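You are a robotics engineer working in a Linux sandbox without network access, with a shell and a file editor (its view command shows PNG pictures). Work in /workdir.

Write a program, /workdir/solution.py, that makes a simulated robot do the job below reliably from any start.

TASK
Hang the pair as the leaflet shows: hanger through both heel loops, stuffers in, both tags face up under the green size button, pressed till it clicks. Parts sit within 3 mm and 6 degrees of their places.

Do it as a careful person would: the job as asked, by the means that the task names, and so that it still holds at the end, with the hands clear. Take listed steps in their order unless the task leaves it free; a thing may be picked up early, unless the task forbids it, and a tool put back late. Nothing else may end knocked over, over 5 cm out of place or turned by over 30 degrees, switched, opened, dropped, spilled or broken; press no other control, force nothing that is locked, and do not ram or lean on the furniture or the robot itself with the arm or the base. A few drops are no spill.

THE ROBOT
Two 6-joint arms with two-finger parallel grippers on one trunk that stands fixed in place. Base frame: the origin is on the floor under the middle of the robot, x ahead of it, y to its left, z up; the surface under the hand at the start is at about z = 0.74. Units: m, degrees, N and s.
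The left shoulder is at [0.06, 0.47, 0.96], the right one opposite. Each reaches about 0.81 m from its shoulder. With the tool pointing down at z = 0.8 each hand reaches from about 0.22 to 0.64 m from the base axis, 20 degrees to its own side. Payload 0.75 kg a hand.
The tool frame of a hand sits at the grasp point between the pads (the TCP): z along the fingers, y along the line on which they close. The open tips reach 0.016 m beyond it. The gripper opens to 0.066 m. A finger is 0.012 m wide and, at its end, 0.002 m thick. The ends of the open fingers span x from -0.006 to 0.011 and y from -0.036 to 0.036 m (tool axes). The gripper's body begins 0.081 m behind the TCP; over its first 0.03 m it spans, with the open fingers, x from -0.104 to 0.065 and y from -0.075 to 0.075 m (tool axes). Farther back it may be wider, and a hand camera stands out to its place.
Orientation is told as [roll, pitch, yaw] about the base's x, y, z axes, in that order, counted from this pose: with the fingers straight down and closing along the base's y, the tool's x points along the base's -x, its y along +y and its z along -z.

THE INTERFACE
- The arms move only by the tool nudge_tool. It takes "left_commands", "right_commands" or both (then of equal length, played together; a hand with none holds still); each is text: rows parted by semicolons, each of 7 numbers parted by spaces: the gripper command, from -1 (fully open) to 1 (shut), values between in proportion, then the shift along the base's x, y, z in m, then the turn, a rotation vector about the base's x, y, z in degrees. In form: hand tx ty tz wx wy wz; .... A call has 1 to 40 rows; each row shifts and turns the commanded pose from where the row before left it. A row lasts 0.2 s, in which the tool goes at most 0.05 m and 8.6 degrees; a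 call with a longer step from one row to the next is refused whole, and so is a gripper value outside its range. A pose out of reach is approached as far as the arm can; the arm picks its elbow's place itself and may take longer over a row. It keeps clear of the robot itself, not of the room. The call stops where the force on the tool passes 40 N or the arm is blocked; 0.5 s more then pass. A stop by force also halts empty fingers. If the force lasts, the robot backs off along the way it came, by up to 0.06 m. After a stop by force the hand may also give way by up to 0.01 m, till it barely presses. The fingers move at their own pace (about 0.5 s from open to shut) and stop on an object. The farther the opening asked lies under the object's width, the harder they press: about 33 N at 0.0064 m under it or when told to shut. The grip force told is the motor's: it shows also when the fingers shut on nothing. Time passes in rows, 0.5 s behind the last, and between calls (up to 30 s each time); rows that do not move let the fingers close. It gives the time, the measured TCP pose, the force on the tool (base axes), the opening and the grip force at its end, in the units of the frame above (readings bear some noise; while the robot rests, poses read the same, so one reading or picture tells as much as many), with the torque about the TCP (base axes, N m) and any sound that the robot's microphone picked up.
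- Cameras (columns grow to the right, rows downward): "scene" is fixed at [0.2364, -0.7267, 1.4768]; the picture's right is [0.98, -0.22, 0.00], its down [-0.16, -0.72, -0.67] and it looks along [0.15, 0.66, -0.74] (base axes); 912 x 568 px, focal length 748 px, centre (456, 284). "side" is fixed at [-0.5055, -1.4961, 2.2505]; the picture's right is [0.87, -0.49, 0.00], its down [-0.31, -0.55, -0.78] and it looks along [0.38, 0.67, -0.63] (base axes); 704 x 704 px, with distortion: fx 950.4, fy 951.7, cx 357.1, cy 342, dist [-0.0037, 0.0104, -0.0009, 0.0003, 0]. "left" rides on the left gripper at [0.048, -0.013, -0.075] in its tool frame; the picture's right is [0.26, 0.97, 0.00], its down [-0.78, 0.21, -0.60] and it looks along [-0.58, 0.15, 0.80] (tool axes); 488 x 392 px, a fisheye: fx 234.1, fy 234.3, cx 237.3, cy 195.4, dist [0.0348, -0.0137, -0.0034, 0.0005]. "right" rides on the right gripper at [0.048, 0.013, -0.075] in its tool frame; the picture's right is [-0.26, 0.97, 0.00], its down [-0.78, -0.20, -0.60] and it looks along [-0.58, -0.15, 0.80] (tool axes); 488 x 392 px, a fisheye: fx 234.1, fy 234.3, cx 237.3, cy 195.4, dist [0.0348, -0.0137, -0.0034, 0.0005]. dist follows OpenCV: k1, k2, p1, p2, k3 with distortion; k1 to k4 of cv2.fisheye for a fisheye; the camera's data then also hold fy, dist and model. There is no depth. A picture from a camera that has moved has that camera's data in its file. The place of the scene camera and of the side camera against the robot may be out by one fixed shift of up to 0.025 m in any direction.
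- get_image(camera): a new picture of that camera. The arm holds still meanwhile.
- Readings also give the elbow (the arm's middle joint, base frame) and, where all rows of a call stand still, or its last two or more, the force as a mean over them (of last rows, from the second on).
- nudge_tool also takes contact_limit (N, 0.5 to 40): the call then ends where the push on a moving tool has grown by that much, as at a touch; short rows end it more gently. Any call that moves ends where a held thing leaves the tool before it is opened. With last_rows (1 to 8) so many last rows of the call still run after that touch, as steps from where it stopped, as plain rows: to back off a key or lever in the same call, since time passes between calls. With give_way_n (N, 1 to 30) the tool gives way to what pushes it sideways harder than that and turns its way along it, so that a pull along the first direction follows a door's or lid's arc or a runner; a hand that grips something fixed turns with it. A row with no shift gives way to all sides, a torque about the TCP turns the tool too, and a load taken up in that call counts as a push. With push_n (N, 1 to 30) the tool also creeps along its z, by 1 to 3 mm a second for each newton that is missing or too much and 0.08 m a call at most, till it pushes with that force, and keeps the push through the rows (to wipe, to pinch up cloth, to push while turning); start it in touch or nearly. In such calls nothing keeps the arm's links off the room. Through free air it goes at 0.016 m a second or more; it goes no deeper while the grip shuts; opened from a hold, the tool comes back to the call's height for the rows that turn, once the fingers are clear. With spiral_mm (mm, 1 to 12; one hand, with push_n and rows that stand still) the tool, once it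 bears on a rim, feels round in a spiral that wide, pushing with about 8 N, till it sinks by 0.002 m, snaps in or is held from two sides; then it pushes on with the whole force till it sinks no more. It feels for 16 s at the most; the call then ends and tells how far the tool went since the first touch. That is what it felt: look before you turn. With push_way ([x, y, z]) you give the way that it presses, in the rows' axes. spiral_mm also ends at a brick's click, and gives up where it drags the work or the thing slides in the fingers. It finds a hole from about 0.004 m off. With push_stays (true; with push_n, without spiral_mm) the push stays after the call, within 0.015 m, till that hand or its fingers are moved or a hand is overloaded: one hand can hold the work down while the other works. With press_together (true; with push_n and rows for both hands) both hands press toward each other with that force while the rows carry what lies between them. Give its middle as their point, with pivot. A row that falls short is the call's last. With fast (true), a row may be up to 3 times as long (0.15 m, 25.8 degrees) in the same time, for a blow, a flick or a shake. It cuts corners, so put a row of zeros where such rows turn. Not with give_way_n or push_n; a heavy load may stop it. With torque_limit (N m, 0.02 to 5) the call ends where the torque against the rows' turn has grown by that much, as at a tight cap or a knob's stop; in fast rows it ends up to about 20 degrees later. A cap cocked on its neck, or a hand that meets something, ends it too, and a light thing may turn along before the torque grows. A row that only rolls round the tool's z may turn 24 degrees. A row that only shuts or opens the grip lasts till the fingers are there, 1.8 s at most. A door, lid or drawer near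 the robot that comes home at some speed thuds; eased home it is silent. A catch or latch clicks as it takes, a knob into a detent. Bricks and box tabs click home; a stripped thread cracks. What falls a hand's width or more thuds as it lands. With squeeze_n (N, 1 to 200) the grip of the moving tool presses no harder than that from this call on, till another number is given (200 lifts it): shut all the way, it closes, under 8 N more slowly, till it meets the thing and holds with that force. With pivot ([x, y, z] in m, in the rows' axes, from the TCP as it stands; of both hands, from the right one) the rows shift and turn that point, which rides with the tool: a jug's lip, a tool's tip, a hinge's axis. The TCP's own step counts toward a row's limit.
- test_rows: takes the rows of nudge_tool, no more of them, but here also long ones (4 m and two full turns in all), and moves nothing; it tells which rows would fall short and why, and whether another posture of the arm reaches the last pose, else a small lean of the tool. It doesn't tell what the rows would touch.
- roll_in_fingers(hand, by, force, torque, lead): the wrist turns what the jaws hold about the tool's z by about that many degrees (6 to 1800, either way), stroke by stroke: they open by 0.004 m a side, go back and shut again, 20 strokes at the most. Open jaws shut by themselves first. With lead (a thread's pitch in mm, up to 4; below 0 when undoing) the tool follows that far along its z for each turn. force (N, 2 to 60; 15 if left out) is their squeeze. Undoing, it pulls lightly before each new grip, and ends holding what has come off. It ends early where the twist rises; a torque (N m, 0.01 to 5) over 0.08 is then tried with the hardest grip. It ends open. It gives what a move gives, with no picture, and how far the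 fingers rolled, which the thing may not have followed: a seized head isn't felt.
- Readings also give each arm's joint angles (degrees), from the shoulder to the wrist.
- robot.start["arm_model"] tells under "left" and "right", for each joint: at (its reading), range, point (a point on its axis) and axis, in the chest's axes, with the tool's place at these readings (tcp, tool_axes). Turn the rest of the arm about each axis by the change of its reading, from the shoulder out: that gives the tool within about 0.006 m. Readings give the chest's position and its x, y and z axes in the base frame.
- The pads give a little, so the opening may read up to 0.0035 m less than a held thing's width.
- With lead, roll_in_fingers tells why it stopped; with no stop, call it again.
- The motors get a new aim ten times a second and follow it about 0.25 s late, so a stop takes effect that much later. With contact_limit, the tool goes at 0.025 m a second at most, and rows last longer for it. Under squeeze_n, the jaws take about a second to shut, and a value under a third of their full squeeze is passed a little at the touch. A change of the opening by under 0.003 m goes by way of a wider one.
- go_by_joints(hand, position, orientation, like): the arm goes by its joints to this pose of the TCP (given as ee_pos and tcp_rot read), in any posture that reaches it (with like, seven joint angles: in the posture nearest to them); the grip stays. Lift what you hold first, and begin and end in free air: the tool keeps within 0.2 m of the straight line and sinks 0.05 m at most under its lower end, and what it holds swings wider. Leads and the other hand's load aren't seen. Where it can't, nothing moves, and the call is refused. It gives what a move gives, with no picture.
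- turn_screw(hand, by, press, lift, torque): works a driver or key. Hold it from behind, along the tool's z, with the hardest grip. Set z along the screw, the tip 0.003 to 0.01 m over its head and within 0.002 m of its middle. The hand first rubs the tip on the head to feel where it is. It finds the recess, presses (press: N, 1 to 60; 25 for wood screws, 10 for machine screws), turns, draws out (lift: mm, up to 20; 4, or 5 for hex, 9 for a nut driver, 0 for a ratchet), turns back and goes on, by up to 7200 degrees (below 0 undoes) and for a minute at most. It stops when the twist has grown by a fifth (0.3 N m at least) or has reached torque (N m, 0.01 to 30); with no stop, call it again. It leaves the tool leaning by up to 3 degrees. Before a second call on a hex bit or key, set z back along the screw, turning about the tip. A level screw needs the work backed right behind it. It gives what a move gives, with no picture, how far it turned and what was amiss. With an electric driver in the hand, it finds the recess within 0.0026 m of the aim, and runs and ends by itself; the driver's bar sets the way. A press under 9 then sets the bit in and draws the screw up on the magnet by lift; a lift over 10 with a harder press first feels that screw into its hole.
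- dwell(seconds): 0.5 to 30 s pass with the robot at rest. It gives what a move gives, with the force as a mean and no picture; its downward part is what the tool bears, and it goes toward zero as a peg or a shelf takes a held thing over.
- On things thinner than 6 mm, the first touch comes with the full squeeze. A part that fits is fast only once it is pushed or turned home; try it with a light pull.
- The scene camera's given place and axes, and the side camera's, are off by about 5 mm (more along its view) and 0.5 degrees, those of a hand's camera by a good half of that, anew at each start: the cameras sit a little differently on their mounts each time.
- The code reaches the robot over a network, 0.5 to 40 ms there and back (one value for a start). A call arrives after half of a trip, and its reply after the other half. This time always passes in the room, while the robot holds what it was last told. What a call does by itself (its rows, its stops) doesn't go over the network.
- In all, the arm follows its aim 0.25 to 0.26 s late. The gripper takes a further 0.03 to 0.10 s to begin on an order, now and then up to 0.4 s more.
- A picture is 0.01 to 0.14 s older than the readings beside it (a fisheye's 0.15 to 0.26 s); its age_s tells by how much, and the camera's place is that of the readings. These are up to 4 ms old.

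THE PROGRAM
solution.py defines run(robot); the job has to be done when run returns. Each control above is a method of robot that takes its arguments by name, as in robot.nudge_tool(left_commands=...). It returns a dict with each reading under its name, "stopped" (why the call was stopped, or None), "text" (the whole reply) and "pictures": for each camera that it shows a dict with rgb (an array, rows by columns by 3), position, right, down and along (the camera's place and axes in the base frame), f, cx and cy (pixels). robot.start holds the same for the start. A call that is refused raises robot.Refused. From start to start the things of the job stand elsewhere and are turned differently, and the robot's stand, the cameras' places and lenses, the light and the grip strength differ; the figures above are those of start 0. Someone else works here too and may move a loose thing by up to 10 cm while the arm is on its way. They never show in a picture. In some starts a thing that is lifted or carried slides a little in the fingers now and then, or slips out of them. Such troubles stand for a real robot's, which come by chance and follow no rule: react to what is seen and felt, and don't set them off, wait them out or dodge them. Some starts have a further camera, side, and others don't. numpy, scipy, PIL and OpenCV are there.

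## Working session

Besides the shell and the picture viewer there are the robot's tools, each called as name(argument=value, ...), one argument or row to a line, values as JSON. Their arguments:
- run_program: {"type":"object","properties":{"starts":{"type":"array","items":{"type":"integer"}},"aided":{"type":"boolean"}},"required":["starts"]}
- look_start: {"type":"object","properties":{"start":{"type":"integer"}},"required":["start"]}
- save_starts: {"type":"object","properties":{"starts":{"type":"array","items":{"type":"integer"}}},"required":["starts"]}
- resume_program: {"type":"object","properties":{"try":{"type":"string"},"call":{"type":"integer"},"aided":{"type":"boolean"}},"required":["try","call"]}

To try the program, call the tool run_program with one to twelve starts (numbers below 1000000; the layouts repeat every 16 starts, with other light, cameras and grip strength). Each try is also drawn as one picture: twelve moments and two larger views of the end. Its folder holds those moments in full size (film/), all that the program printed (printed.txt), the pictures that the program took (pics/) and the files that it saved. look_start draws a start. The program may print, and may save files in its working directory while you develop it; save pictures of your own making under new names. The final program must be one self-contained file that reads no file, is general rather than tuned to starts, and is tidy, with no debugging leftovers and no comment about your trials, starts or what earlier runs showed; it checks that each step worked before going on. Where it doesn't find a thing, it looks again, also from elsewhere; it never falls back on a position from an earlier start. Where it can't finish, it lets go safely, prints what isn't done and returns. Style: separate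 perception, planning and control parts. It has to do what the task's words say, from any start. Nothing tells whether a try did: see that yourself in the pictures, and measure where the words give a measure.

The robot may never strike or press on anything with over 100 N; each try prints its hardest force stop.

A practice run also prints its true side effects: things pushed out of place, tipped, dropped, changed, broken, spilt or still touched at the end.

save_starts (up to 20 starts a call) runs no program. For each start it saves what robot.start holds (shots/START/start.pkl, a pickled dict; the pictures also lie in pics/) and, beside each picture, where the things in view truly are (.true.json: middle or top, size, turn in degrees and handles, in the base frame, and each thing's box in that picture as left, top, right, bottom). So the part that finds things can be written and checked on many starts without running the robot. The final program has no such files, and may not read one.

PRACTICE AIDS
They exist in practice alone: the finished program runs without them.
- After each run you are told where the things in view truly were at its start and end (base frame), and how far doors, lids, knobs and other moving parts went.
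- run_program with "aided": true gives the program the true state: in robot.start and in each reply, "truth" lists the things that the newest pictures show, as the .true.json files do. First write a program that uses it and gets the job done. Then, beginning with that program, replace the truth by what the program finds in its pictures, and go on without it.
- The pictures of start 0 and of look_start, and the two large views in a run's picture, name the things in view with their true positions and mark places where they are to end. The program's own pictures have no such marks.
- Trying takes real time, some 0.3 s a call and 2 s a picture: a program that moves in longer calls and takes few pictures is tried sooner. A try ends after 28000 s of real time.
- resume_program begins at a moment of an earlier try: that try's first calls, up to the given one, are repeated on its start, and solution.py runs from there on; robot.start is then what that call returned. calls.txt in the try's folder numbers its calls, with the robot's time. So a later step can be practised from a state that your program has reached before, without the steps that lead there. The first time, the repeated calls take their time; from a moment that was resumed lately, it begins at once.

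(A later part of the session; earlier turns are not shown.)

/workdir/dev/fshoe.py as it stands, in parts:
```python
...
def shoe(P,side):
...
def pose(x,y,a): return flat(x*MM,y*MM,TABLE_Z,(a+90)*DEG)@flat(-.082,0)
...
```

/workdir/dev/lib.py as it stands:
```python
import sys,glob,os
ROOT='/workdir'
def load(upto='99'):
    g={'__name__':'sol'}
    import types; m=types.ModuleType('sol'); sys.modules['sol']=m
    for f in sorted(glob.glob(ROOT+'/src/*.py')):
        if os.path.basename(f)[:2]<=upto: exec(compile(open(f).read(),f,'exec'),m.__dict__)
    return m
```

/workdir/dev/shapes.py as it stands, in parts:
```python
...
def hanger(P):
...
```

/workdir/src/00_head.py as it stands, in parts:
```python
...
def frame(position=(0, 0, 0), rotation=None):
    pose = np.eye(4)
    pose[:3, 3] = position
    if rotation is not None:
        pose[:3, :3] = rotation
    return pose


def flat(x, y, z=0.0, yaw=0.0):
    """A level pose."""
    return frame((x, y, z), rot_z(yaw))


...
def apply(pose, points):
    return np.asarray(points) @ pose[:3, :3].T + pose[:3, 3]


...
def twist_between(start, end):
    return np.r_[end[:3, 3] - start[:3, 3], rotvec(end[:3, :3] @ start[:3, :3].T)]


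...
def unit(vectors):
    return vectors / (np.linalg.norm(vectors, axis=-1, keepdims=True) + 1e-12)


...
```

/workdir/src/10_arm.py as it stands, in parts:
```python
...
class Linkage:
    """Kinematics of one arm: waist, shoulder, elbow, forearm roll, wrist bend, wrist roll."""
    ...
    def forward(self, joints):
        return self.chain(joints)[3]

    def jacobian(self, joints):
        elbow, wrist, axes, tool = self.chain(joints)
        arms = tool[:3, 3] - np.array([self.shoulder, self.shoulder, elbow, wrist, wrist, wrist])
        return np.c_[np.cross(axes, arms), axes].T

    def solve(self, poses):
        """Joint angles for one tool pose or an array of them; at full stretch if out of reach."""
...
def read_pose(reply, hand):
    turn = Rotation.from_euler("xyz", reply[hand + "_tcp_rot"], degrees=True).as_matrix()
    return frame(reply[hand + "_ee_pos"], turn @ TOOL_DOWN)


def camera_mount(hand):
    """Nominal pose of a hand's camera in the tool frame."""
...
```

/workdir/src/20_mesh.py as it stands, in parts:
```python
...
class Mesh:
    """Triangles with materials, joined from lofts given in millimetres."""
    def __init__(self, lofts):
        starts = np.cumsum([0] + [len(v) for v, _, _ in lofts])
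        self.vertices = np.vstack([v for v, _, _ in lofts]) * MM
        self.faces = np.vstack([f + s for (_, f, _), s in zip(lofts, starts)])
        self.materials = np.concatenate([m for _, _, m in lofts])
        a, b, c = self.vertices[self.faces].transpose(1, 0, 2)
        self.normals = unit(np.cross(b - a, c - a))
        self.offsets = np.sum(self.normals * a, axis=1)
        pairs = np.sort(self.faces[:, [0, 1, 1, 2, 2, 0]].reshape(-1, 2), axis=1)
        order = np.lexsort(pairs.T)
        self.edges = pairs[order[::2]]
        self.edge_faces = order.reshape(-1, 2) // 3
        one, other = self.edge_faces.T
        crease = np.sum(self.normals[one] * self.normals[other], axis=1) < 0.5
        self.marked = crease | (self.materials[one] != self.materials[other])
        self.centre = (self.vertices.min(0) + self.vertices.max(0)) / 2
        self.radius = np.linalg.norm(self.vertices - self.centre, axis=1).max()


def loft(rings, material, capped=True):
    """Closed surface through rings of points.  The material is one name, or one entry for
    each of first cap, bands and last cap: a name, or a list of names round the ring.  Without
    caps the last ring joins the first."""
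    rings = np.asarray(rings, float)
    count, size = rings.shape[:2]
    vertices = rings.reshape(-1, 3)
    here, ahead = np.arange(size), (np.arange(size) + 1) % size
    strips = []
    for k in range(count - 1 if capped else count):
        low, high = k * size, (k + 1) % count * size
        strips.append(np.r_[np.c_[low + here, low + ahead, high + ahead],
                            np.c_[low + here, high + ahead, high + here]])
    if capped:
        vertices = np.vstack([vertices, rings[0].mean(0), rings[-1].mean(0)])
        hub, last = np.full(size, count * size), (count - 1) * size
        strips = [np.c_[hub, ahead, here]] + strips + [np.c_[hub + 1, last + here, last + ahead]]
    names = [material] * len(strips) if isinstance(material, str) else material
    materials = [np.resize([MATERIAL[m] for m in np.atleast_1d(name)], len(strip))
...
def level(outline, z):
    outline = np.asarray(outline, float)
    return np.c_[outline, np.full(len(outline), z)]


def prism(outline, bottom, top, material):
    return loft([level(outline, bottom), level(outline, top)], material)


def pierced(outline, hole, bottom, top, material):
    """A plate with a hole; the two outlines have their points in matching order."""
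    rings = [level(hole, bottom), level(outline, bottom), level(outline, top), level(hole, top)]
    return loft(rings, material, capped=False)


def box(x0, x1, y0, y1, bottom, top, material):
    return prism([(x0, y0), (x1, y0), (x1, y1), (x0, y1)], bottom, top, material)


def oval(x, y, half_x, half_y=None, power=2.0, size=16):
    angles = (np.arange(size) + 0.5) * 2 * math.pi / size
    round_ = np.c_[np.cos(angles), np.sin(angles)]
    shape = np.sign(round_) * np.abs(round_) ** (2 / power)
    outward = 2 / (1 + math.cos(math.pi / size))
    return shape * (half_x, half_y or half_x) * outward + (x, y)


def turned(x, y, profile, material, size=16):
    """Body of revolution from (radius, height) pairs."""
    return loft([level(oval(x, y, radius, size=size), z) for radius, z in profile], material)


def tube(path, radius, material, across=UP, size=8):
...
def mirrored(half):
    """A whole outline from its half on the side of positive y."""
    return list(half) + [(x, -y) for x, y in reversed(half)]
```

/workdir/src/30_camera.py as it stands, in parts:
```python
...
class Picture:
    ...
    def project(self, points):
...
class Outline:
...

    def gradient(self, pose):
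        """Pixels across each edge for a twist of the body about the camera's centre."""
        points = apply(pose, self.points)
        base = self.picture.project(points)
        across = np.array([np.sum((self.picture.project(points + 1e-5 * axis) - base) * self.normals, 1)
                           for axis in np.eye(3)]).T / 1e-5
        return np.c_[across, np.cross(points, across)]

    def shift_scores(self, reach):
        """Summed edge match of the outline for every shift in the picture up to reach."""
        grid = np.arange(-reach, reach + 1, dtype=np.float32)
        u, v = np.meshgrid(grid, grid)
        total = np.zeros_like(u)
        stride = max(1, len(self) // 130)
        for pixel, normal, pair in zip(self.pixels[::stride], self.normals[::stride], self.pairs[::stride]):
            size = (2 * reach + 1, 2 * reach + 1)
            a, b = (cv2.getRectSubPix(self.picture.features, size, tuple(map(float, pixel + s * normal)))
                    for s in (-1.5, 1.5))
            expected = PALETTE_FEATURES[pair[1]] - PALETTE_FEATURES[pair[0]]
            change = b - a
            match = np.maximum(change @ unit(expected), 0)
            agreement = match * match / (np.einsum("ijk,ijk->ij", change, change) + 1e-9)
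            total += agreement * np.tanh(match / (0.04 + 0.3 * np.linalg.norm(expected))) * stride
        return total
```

View /workdir/v/m.png

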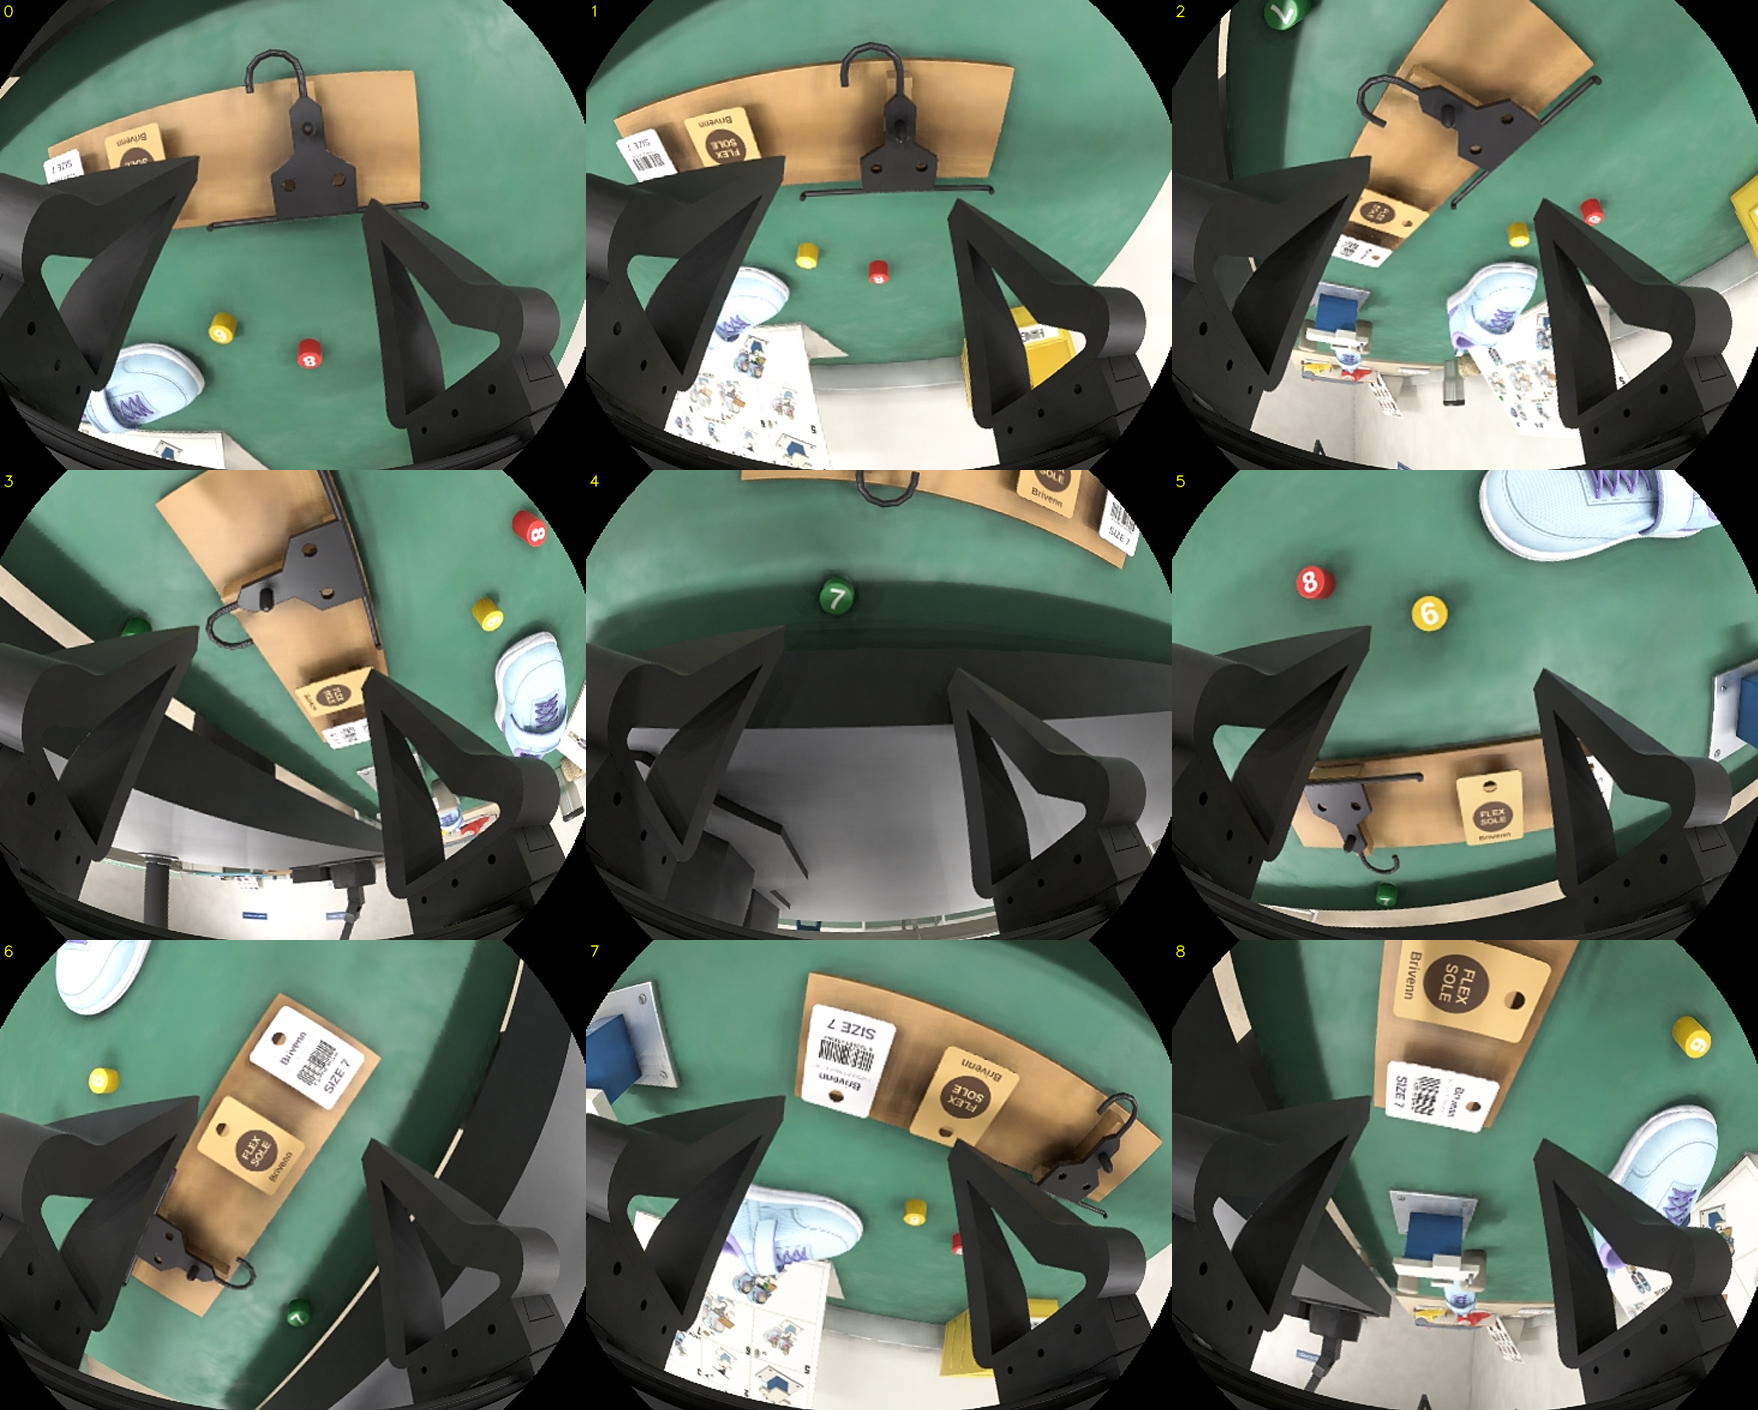

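```bash
cd /workdir && python3 - <<'EOF'
import re
s=open('src/20_mesh.py').read()
s=s.replace('''        self.radius = np.linalg.norm(self.vertices - self.centre, axis=1).max()
''','''        self.radius = np.linalg.norm(self.vertices - self.centre, axis=1).max()

    def placed(self, pose):
        """The mesh at a pose, as a loft for joining it to others."""
        return apply(pose, self.vertices) / MM, self.faces, self.materials

    def surface(self, spacing):
        """Points all over the surface, about one in each cube of that side."""
        corners = self.vertices[self.faces]
        longest = np.linalg.norm(corners - np.roll(corners, 1, axis=1), axis=2).max(axis=1)
        steps = np.ceil(1.5 * longest / spacing).astype(int)
        clouds = []
        for count in np.unique(steps):
            a, b = np.triu_indices(count + 1)
            shares = np.c_[a, b - a, count - b] / count
            clouds.append((shares @ corners[steps == count]).reshape(-1, 3))
        points = np.vstack(clouds)
        points = points[np.argsort(-np.linalg.norm(points - self.centre, axis=1))]
        cubes = np.floor(points / spacing).astype(np.int64) @ (1, 1 << 16, 1 << 32)
        return points[np.unique(cubes, return_index=True)[1]]
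''')
open('src/20_mesh.py','w').write(s)
EOF
cat > src/25_parts.py <<'EOF'
# ======================================================================================
# Models: the parts (millimetres)
# ======================================================================================

def finger_mesh(side, material, grow=0.0):
    """One finger in the tool frame, with its tip at y = 0."""
    sections = [(15.0, -1.4, 8.7, 0.0, 1.4), (-38.3, -20.7, 19.2, 5.4, 24.8),
                (-46.1, -23.5, 26.2, 6.2, 26.3), (-50.2, -25.0, 27.5, 6.6, 26.3),
                (-58.6, -28.1, 24.0, 7.4, 26.3)]
    rings = [level([(back - grow, side * (inner - grow)), (front + grow, side * (inner - grow)),
                    (front + grow, side * (outer + grow)), (back - grow, side * (outer + grow))], z)
             for z, back, front, inner, outer in sections]
    rings[0][:, 2] += grow
    return Mesh([loft(rings, material), box(-24, 26, side * 3, side * 26, -90, -53, "unknown")])


def hand_mesh():
    """The gripper's body, camera and wrist in the tool frame."""
    return Mesh([box(-104, 40, -75, 75, -125, -81, "unknown"),
                 box(30, 68, -35, 35, -110, -60, "unknown"),
                 box(-45, 45, -40, 40, -235, -125, "unknown")])


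def jig_mesh():
    """Origin on the table under the middle of the pins, x toward the shoes."""
    base = [(-92, -60), (-2.4, -60), (-2.4, 60), (-92, 60)]
    lofts = [loft([level(base, 0), level(base, 5.3)], ["unknown", "table", "metal"]),
             box(-71.6, -12.6, -19.4, 19.4, 5.3, 62, "blue"),
             box(-82, 6.7, -24, 24, 62, 70, "white")]
    for side in (-1, 1):
        lofts += [box(-41, -15.3, side * 24.2, side * 50, 62, 74, "white"),
                  turned(0, side * 13, [(2.6, 70.01), (2.6, 78), (1.2, 81)], "steel", 10)]
    return Mesh(lofts)


def hanger_mesh():
    """Origin under the plate between its holes, x toward the bar."""
    plate = np.array([(17, 0), (17, 13), (17, 22.1), (8, 22.1), (3, 22.1), (-6, 22.1), (-9.3, 17.4),
                      (-12.7, 12.8), (-16, 8.1), (-16, 0), (-3.5, 0), (3.5, 0)])
    hole = np.roll(oval(0, 13, 3.15, size=12), 1, axis=0)
    hook = [(-56 - 13 * math.sin(a), 13 * math.cos(a) - 13) for a in np.linspace(0, math.pi, 9)]
    lofts = [prism(mirrored([(-16, 8.1), (-38, 8.1), (-44, 2.5)]), 0, 4, "black"),
             tube([(18, -60, 2), (18, 60, 2)], 1.9, "black"),
             tube(level([(-43, 0)] + hook + [(-50.2, -26)], 2), 1.9, "black", size=6),
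             turned(-28.1, 0, [(3.4, 4), (3.4, 14.4), (2.4, 17)], "black", 10)]
    for side in (-1, 1):
        lofts += [pierced(plate * (1, side), hole * (1, side), 0, 4, "black"),
                  turned(18, side * 60, [(1.9, 0.7), (1.9, 6.2)], "black", 8)]
    return Mesh(lofts)


def tag_mesh(material):
    """Origin under the hole, the tail toward -x."""
    outline = mirrored([(9.2, 4), (9.2, 17.8), (7, 20), (0, 20), (-12, 20), (-46.7, 20), (-48.9, 17.8)])
    lofts = [pierced(outline, oval(0, 0, 4.3, size=14), 0, 1, material)]
    if material == "kraft":
        lofts.append(prism(oval(-24.8, 0, 13.3, size=20), 1, 1.05, "print"))
    else:
        lofts.append(box(-31, -21, -13.5, 13.5, 1, 1.05, "steel"))
    return Mesh(lofts)


def rest_mesh():
    """The board with the pedestals of the tags and the hanger."""
    return Mesh([box(-39.8, 39.8, -130, 130, 0, 7.7, "wood"), box(-20, 20, -45, -25, 7.7, 22, "wood"),
                 box(-20, 20, -110, -90, 7.7, 22, "wood"), box(-36, 30, 57, 73, 7.7, 22, "wood")])


def button_mesh(material):
    return Mesh([turned(0, 0, [(9.3, 0), (9.3, 15.4), (8.5, 16)], material)])


def stuffer_mesh():
    """Origin under the middle, x along the longer width."""
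    profile = [(3.5, 0), (0, 4.2), (0, 57), (1.3, 61.3), (4.9, 64)]
    return Mesh([loft([level(oval(0, 0, 19.8 - inset, 15.4 - inset, 2.38, 20), z)
                       for inset, z in profile], "pulp")])


# The left shoe's skin: rings from the sole up over the collar and down to the insole.  A row
# holds a ring's Fourier terms: x in cos 0..3, sin 1..2; y in sin 1..4, cos 0..2; z in cos 0..4.
SHOE_X = [(88.5, 83.1, 1.4, -1.5, -0.5, -0.3), (86.7, 84.0, 1.7, 1.0, -1.3, -0.1),
          (88.3, 82.4, -0.2, 0.3, -0.6, 0.1), (86.2, 77.9, -0.3, 2.1, -1.1, 0.3),
          (69.3, 67.1, 2.4, -1.7, -0.5, 0.3), (57.2, 48.0, -1.1, 0.6, 0.4, -0.1),
          (47.2, 38.0, 0.6, -2.0, 0.0, -0.4), (44.4, 37.1, -0.8, -1.6, -0.9, -0.3),
          (42.7, 34.4, 0.8, -1.1, 0.2, -0.2), (44.9, 30.0, 2.3, 0.9, 0.1, 0.3),
          (48.0, 31.5, 0.0, -1.5, 0.0, 0.0)]
SHOE_Y = [(32.7, 6.1, 5.7, -1.6, -1.0, 0.7, 0.8), (38.3, 2.5, 7.1, -1.7, 0.2, -0.4, -1.2),
          (36.1, 2.0, 6.6, -2.2, 0.3, -0.6, -1.1), (34.9, 1.1, 5.0, -2.9, 0.0, -0.3, -1.6),
          (34.1, 3.5, 5.7, 1.0, 0.3, 0.2, -1.1), (29.8, 2.1, 7.9, 0.8, 0.1, -0.1, -0.2),
          (28.1, -0.7, 0.8, -0.6, 0.2, 0.2, 0.2), (28.5, 0.5, 1.1, 0.2, -0.1, 0.3, -0.1),
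          (23.3, 1.4, 1.1, 0.2, -0.1, -0.2, 0.3), (21.2, 0.9, 2.2, 0.4, -0.3, 0.0, -0.2),
          (21.6, 0.0, 2.4, 0.0, 0.0, 0.0, 0.0)]
SHOE_Z = [(3.2, 4.6, 1.6, 0.2, 0.2), (5.7, 2.3, 2.9, 1.8, 1.0), (19.5, -2.5, 3.1, 1.2, 0.1),
          (30.2, -3.0, 7.8, -2.8, -2.7), (39.4, 2.1, 3.7, 0.0, 0.4), (60.8, -1.6, -2.0, -2.4, 0.8),
          (66.6, 5.0, 7.2, -1.3, -2.0), (68.5, 6.9, 9.5, 1.0, -1.7), (73.7, 3.7, 7.1, 1.4, -1.3),
          (69.6, 4.3, 8.1, 0.9, -0.7), (20.0, 0.0, 0.0, 0.0, 0.0)]
SHOE_LOOP = [(4.9, 43.6), (4.1, 60.6), (-3.5, 67.6), (-6.4, 70.4), (-7.1, 77.0), (-2.6, 82.2),
             (3.4, 81.6), (6.6, 77.4), (7.7, 69.6), (8.4, 58.1)]
SHOE_STRAP = [(93.0, -30.5, 35.2), (92.6, -30.6, 60.3), (93.7, -18.1, 73.2), (96.6, 0.9, 75.1),
              (94.2, 20.6, 71.5), (91.6, 32.2, 59.2), (91.9, 34.9, 37.1)]


def shoe_mesh(side):
    """Origin on the table under the heel loop, x toward the toe; side is 1 for the left shoe."""
    size = 28
    angles = np.outer(np.arange(5), np.arange(size)) * 2 * math.pi / size
    cos, sin = np.cos(angles), np.sin(angles)
    rings = np.stack([SHOE_X @ np.r_[cos[:4], sin[1:3]], side * (SHOE_Y @ np.r_[sin[1:], cos[:3]]),
                      SHOE_Z @ cos], axis=-1)

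    def heel(width, rear, front, border=1):
        return [rear if k < width else "unknown" if k < width + border else front
                for k in np.abs(np.arange(size) + 0.5 - size / 2)]

    collar = heel(10, "purple", "cloth")
    skin = loft(rings, ["unknown", "sole", "sole", heel(4, "purple", "cloth", 3), "cloth", "cloth", "cloth",
                        collar, collar, collar, heel(10, "lining", "unknown"), "lining"])
    path = np.array(SHOE_LOOP)
    out = unit(np.gradient(path, axis=0)) @ [[0, 0.5], [-0.5, 0]]
    loop = loft([[(a[0], -4.8, a[1]), (a[0], 4.8, a[1]), (b[0], 4.8, b[1]), (b[0], -4.8, b[1])]
                 for a, b in zip(path + out, path - out)], "cloth")
    path = np.array(SHOE_STRAP) * (1, side, 1)
    out = unit((path - (0, 0, 30)) * (0, 1, 1))
    half = 9 * ((1, 0, 0) - 0.38 * out * np.maximum(out[:, 2:], 0.3))
    strap = loft(np.stack([path - half, path + half, path + half - 5 * out, path - half - 5 * out], 1), "cloth")
    return Mesh([skin, loop, strap])


@dataclass(eq=False)
class Kind:
    """A sort of thing: its shape, the turn after which it looks the same, and how far the shape
    may be off the real one."""
    name: str
    mesh: Mesh
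    period: float = 2 * math.pi
    roughness: float = 0.25 * MM
    skin: np.ndarray = field(init=False)
    hull: np.ndarray = field(init=False)

    def __post_init__(self):
        self.skin = self.mesh.surface(1.5 * MM)
        self.hull = self.mesh.surface(max(3 * MM, self.mesh.radius / 12))


ROUND = 1e-6
JIG = Kind("jig", jig_mesh(), roughness=0.35 * MM)
REST = Kind("rest", rest_mesh(), roughness=0.5 * MM)
HANGER = Kind("hanger", hanger_mesh())
KRAFT_TAG = Kind("kraft tag", tag_mesh("kraft"))
BARCODE_TAG = Kind("barcode tag", tag_mesh("white"))
LEFT_SHOE = Kind("left shoe", shoe_mesh(1), roughness=0.5 * MM)
RIGHT_SHOE = Kind("right shoe", shoe_mesh(-1), roughness=0.5 * MM)
STUFFER = Kind("stuffer", stuffer_mesh(), period=math.pi)
BUTTON = Kind("green button", button_mesh("green"), period=ROUND)
OTHER_BUTTONS = [Kind(colour + " button", button_mesh(colour), period=ROUND) for colour in ("yellow", "red")]

FINGERS = [finger_mesh(side, "black") for side in (-1, 1)]
FINGER_MASKS = [finger_mesh(side, "unknown", grow=0.5) for side in (-1, 1)]
HAND = hand_mesh()


def place(x, y, z, yaw=0):
    """A level pose given in millimetres and degrees."""
    return flat(x * MM, y * MM, z * MM, yaw * DEG)


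# Where the rest offers its parts.
ON_REST = {HANGER: place(17.1, 65, 22), KRAFT_TAG: place(20, -35.3, 22), BARCODE_TAG: place(20, -100.3, 22)}


EOF
python3 - <<'EOF'
s=open('src/30_camera.py').read()
old=s[s.index('    def gradient(self, pose):'):s.index('    def shift_scores')]
new='''    def gradient(self, pose):
        """Pixels across each edge for a twist of the body in its own frame."""
        points = apply(pose, self.points)
        base = self.picture.project(points)
        across = np.array([np.sum((self.picture.project(points + 1e-5 * axis) - base) * self.normals, 1)
                           for axis in pose[:3, :3].T]).T / 1e-5
        return np.c_[across, np.cross(self.points, across)]

'''
open('dev/old30.py','w').write(s)
s=s.replace(old,new)
open('src/30_camera.py','w').write(s)
EOF
python3 - <<'EOF'
import sys,time; sys.path.insert(0,'dev')
import lib; t=time.time(); S=lib.load('25'); print(time.time()-t)
for k in (S.JIG,S.REST,S.HANGER,S.KRAFT_TAG,S.LEFT_SHOE,S.STUFFER,S.BUTTON): print(k.name,len(k.mesh.faces),len(k.skin),len(k.hull))
import pickle,numpy as np
d=pickle.load(open('shots/0/start.pkl','rb'))
for h in S.HANDS:
    L=S.Linkage(h); T=S.read_pose(d,h); q=L.solve(T); print(np.round(q/S.DEG,2),d[h+'_joint angles'],np.abs(L.forward(q)-T).max())
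    J=L.jacobian(q); Jn=np.array([S.twist_between(T,L.forward(q+1e-6*e))/1e-6 for e in np.eye(6)]).T; print(np.abs(J-Jn).max())
    print(np.round(S.camera_mount(h),4))
EOF
```

```text
1.4901976585388184
jig 200 22646 708
rest 64 24422 226
hanger 504 3167 128
kraft tag 192 1096 288
left shoe 752 28267 884
stuffer 200 4732 1176
green button 96 764 200
[-52.13  18.46  79.37   0.12  82.97 -52.04] [52.1, 18.5, 0.0, 79.3, -0.1, 83.0, 52.0] 1.1102230246251565e-16
1.7624497794521687e-07
[[ 0.2559 -0.7756 -0.5771  0.048 ]
 [ 0.9667  0.2053  0.1527 -0.0125]
 [ 0.     -0.597   0.8023 -0.075 ]
 [ 0.      0.      0.      1.    ]]
[5.991e+01 1.172e+01 7.253e+01 1.000e-02 9.633e+01 5.991e+01] [59.9, 11.8, 0.0, 72.4, 0.0, 96.4, 59.9] 2.220446049250313e-16
1.800429541010118e-07
[[-0.2559 -0.7756 -0.5771  0.048 ]
 [ 0.9667 -0.2053 -0.1527  0.0125]
 [-0.     -0.597   0.8023 -0.075 ]
 [ 0.      0.      0.      1.    ]]
```

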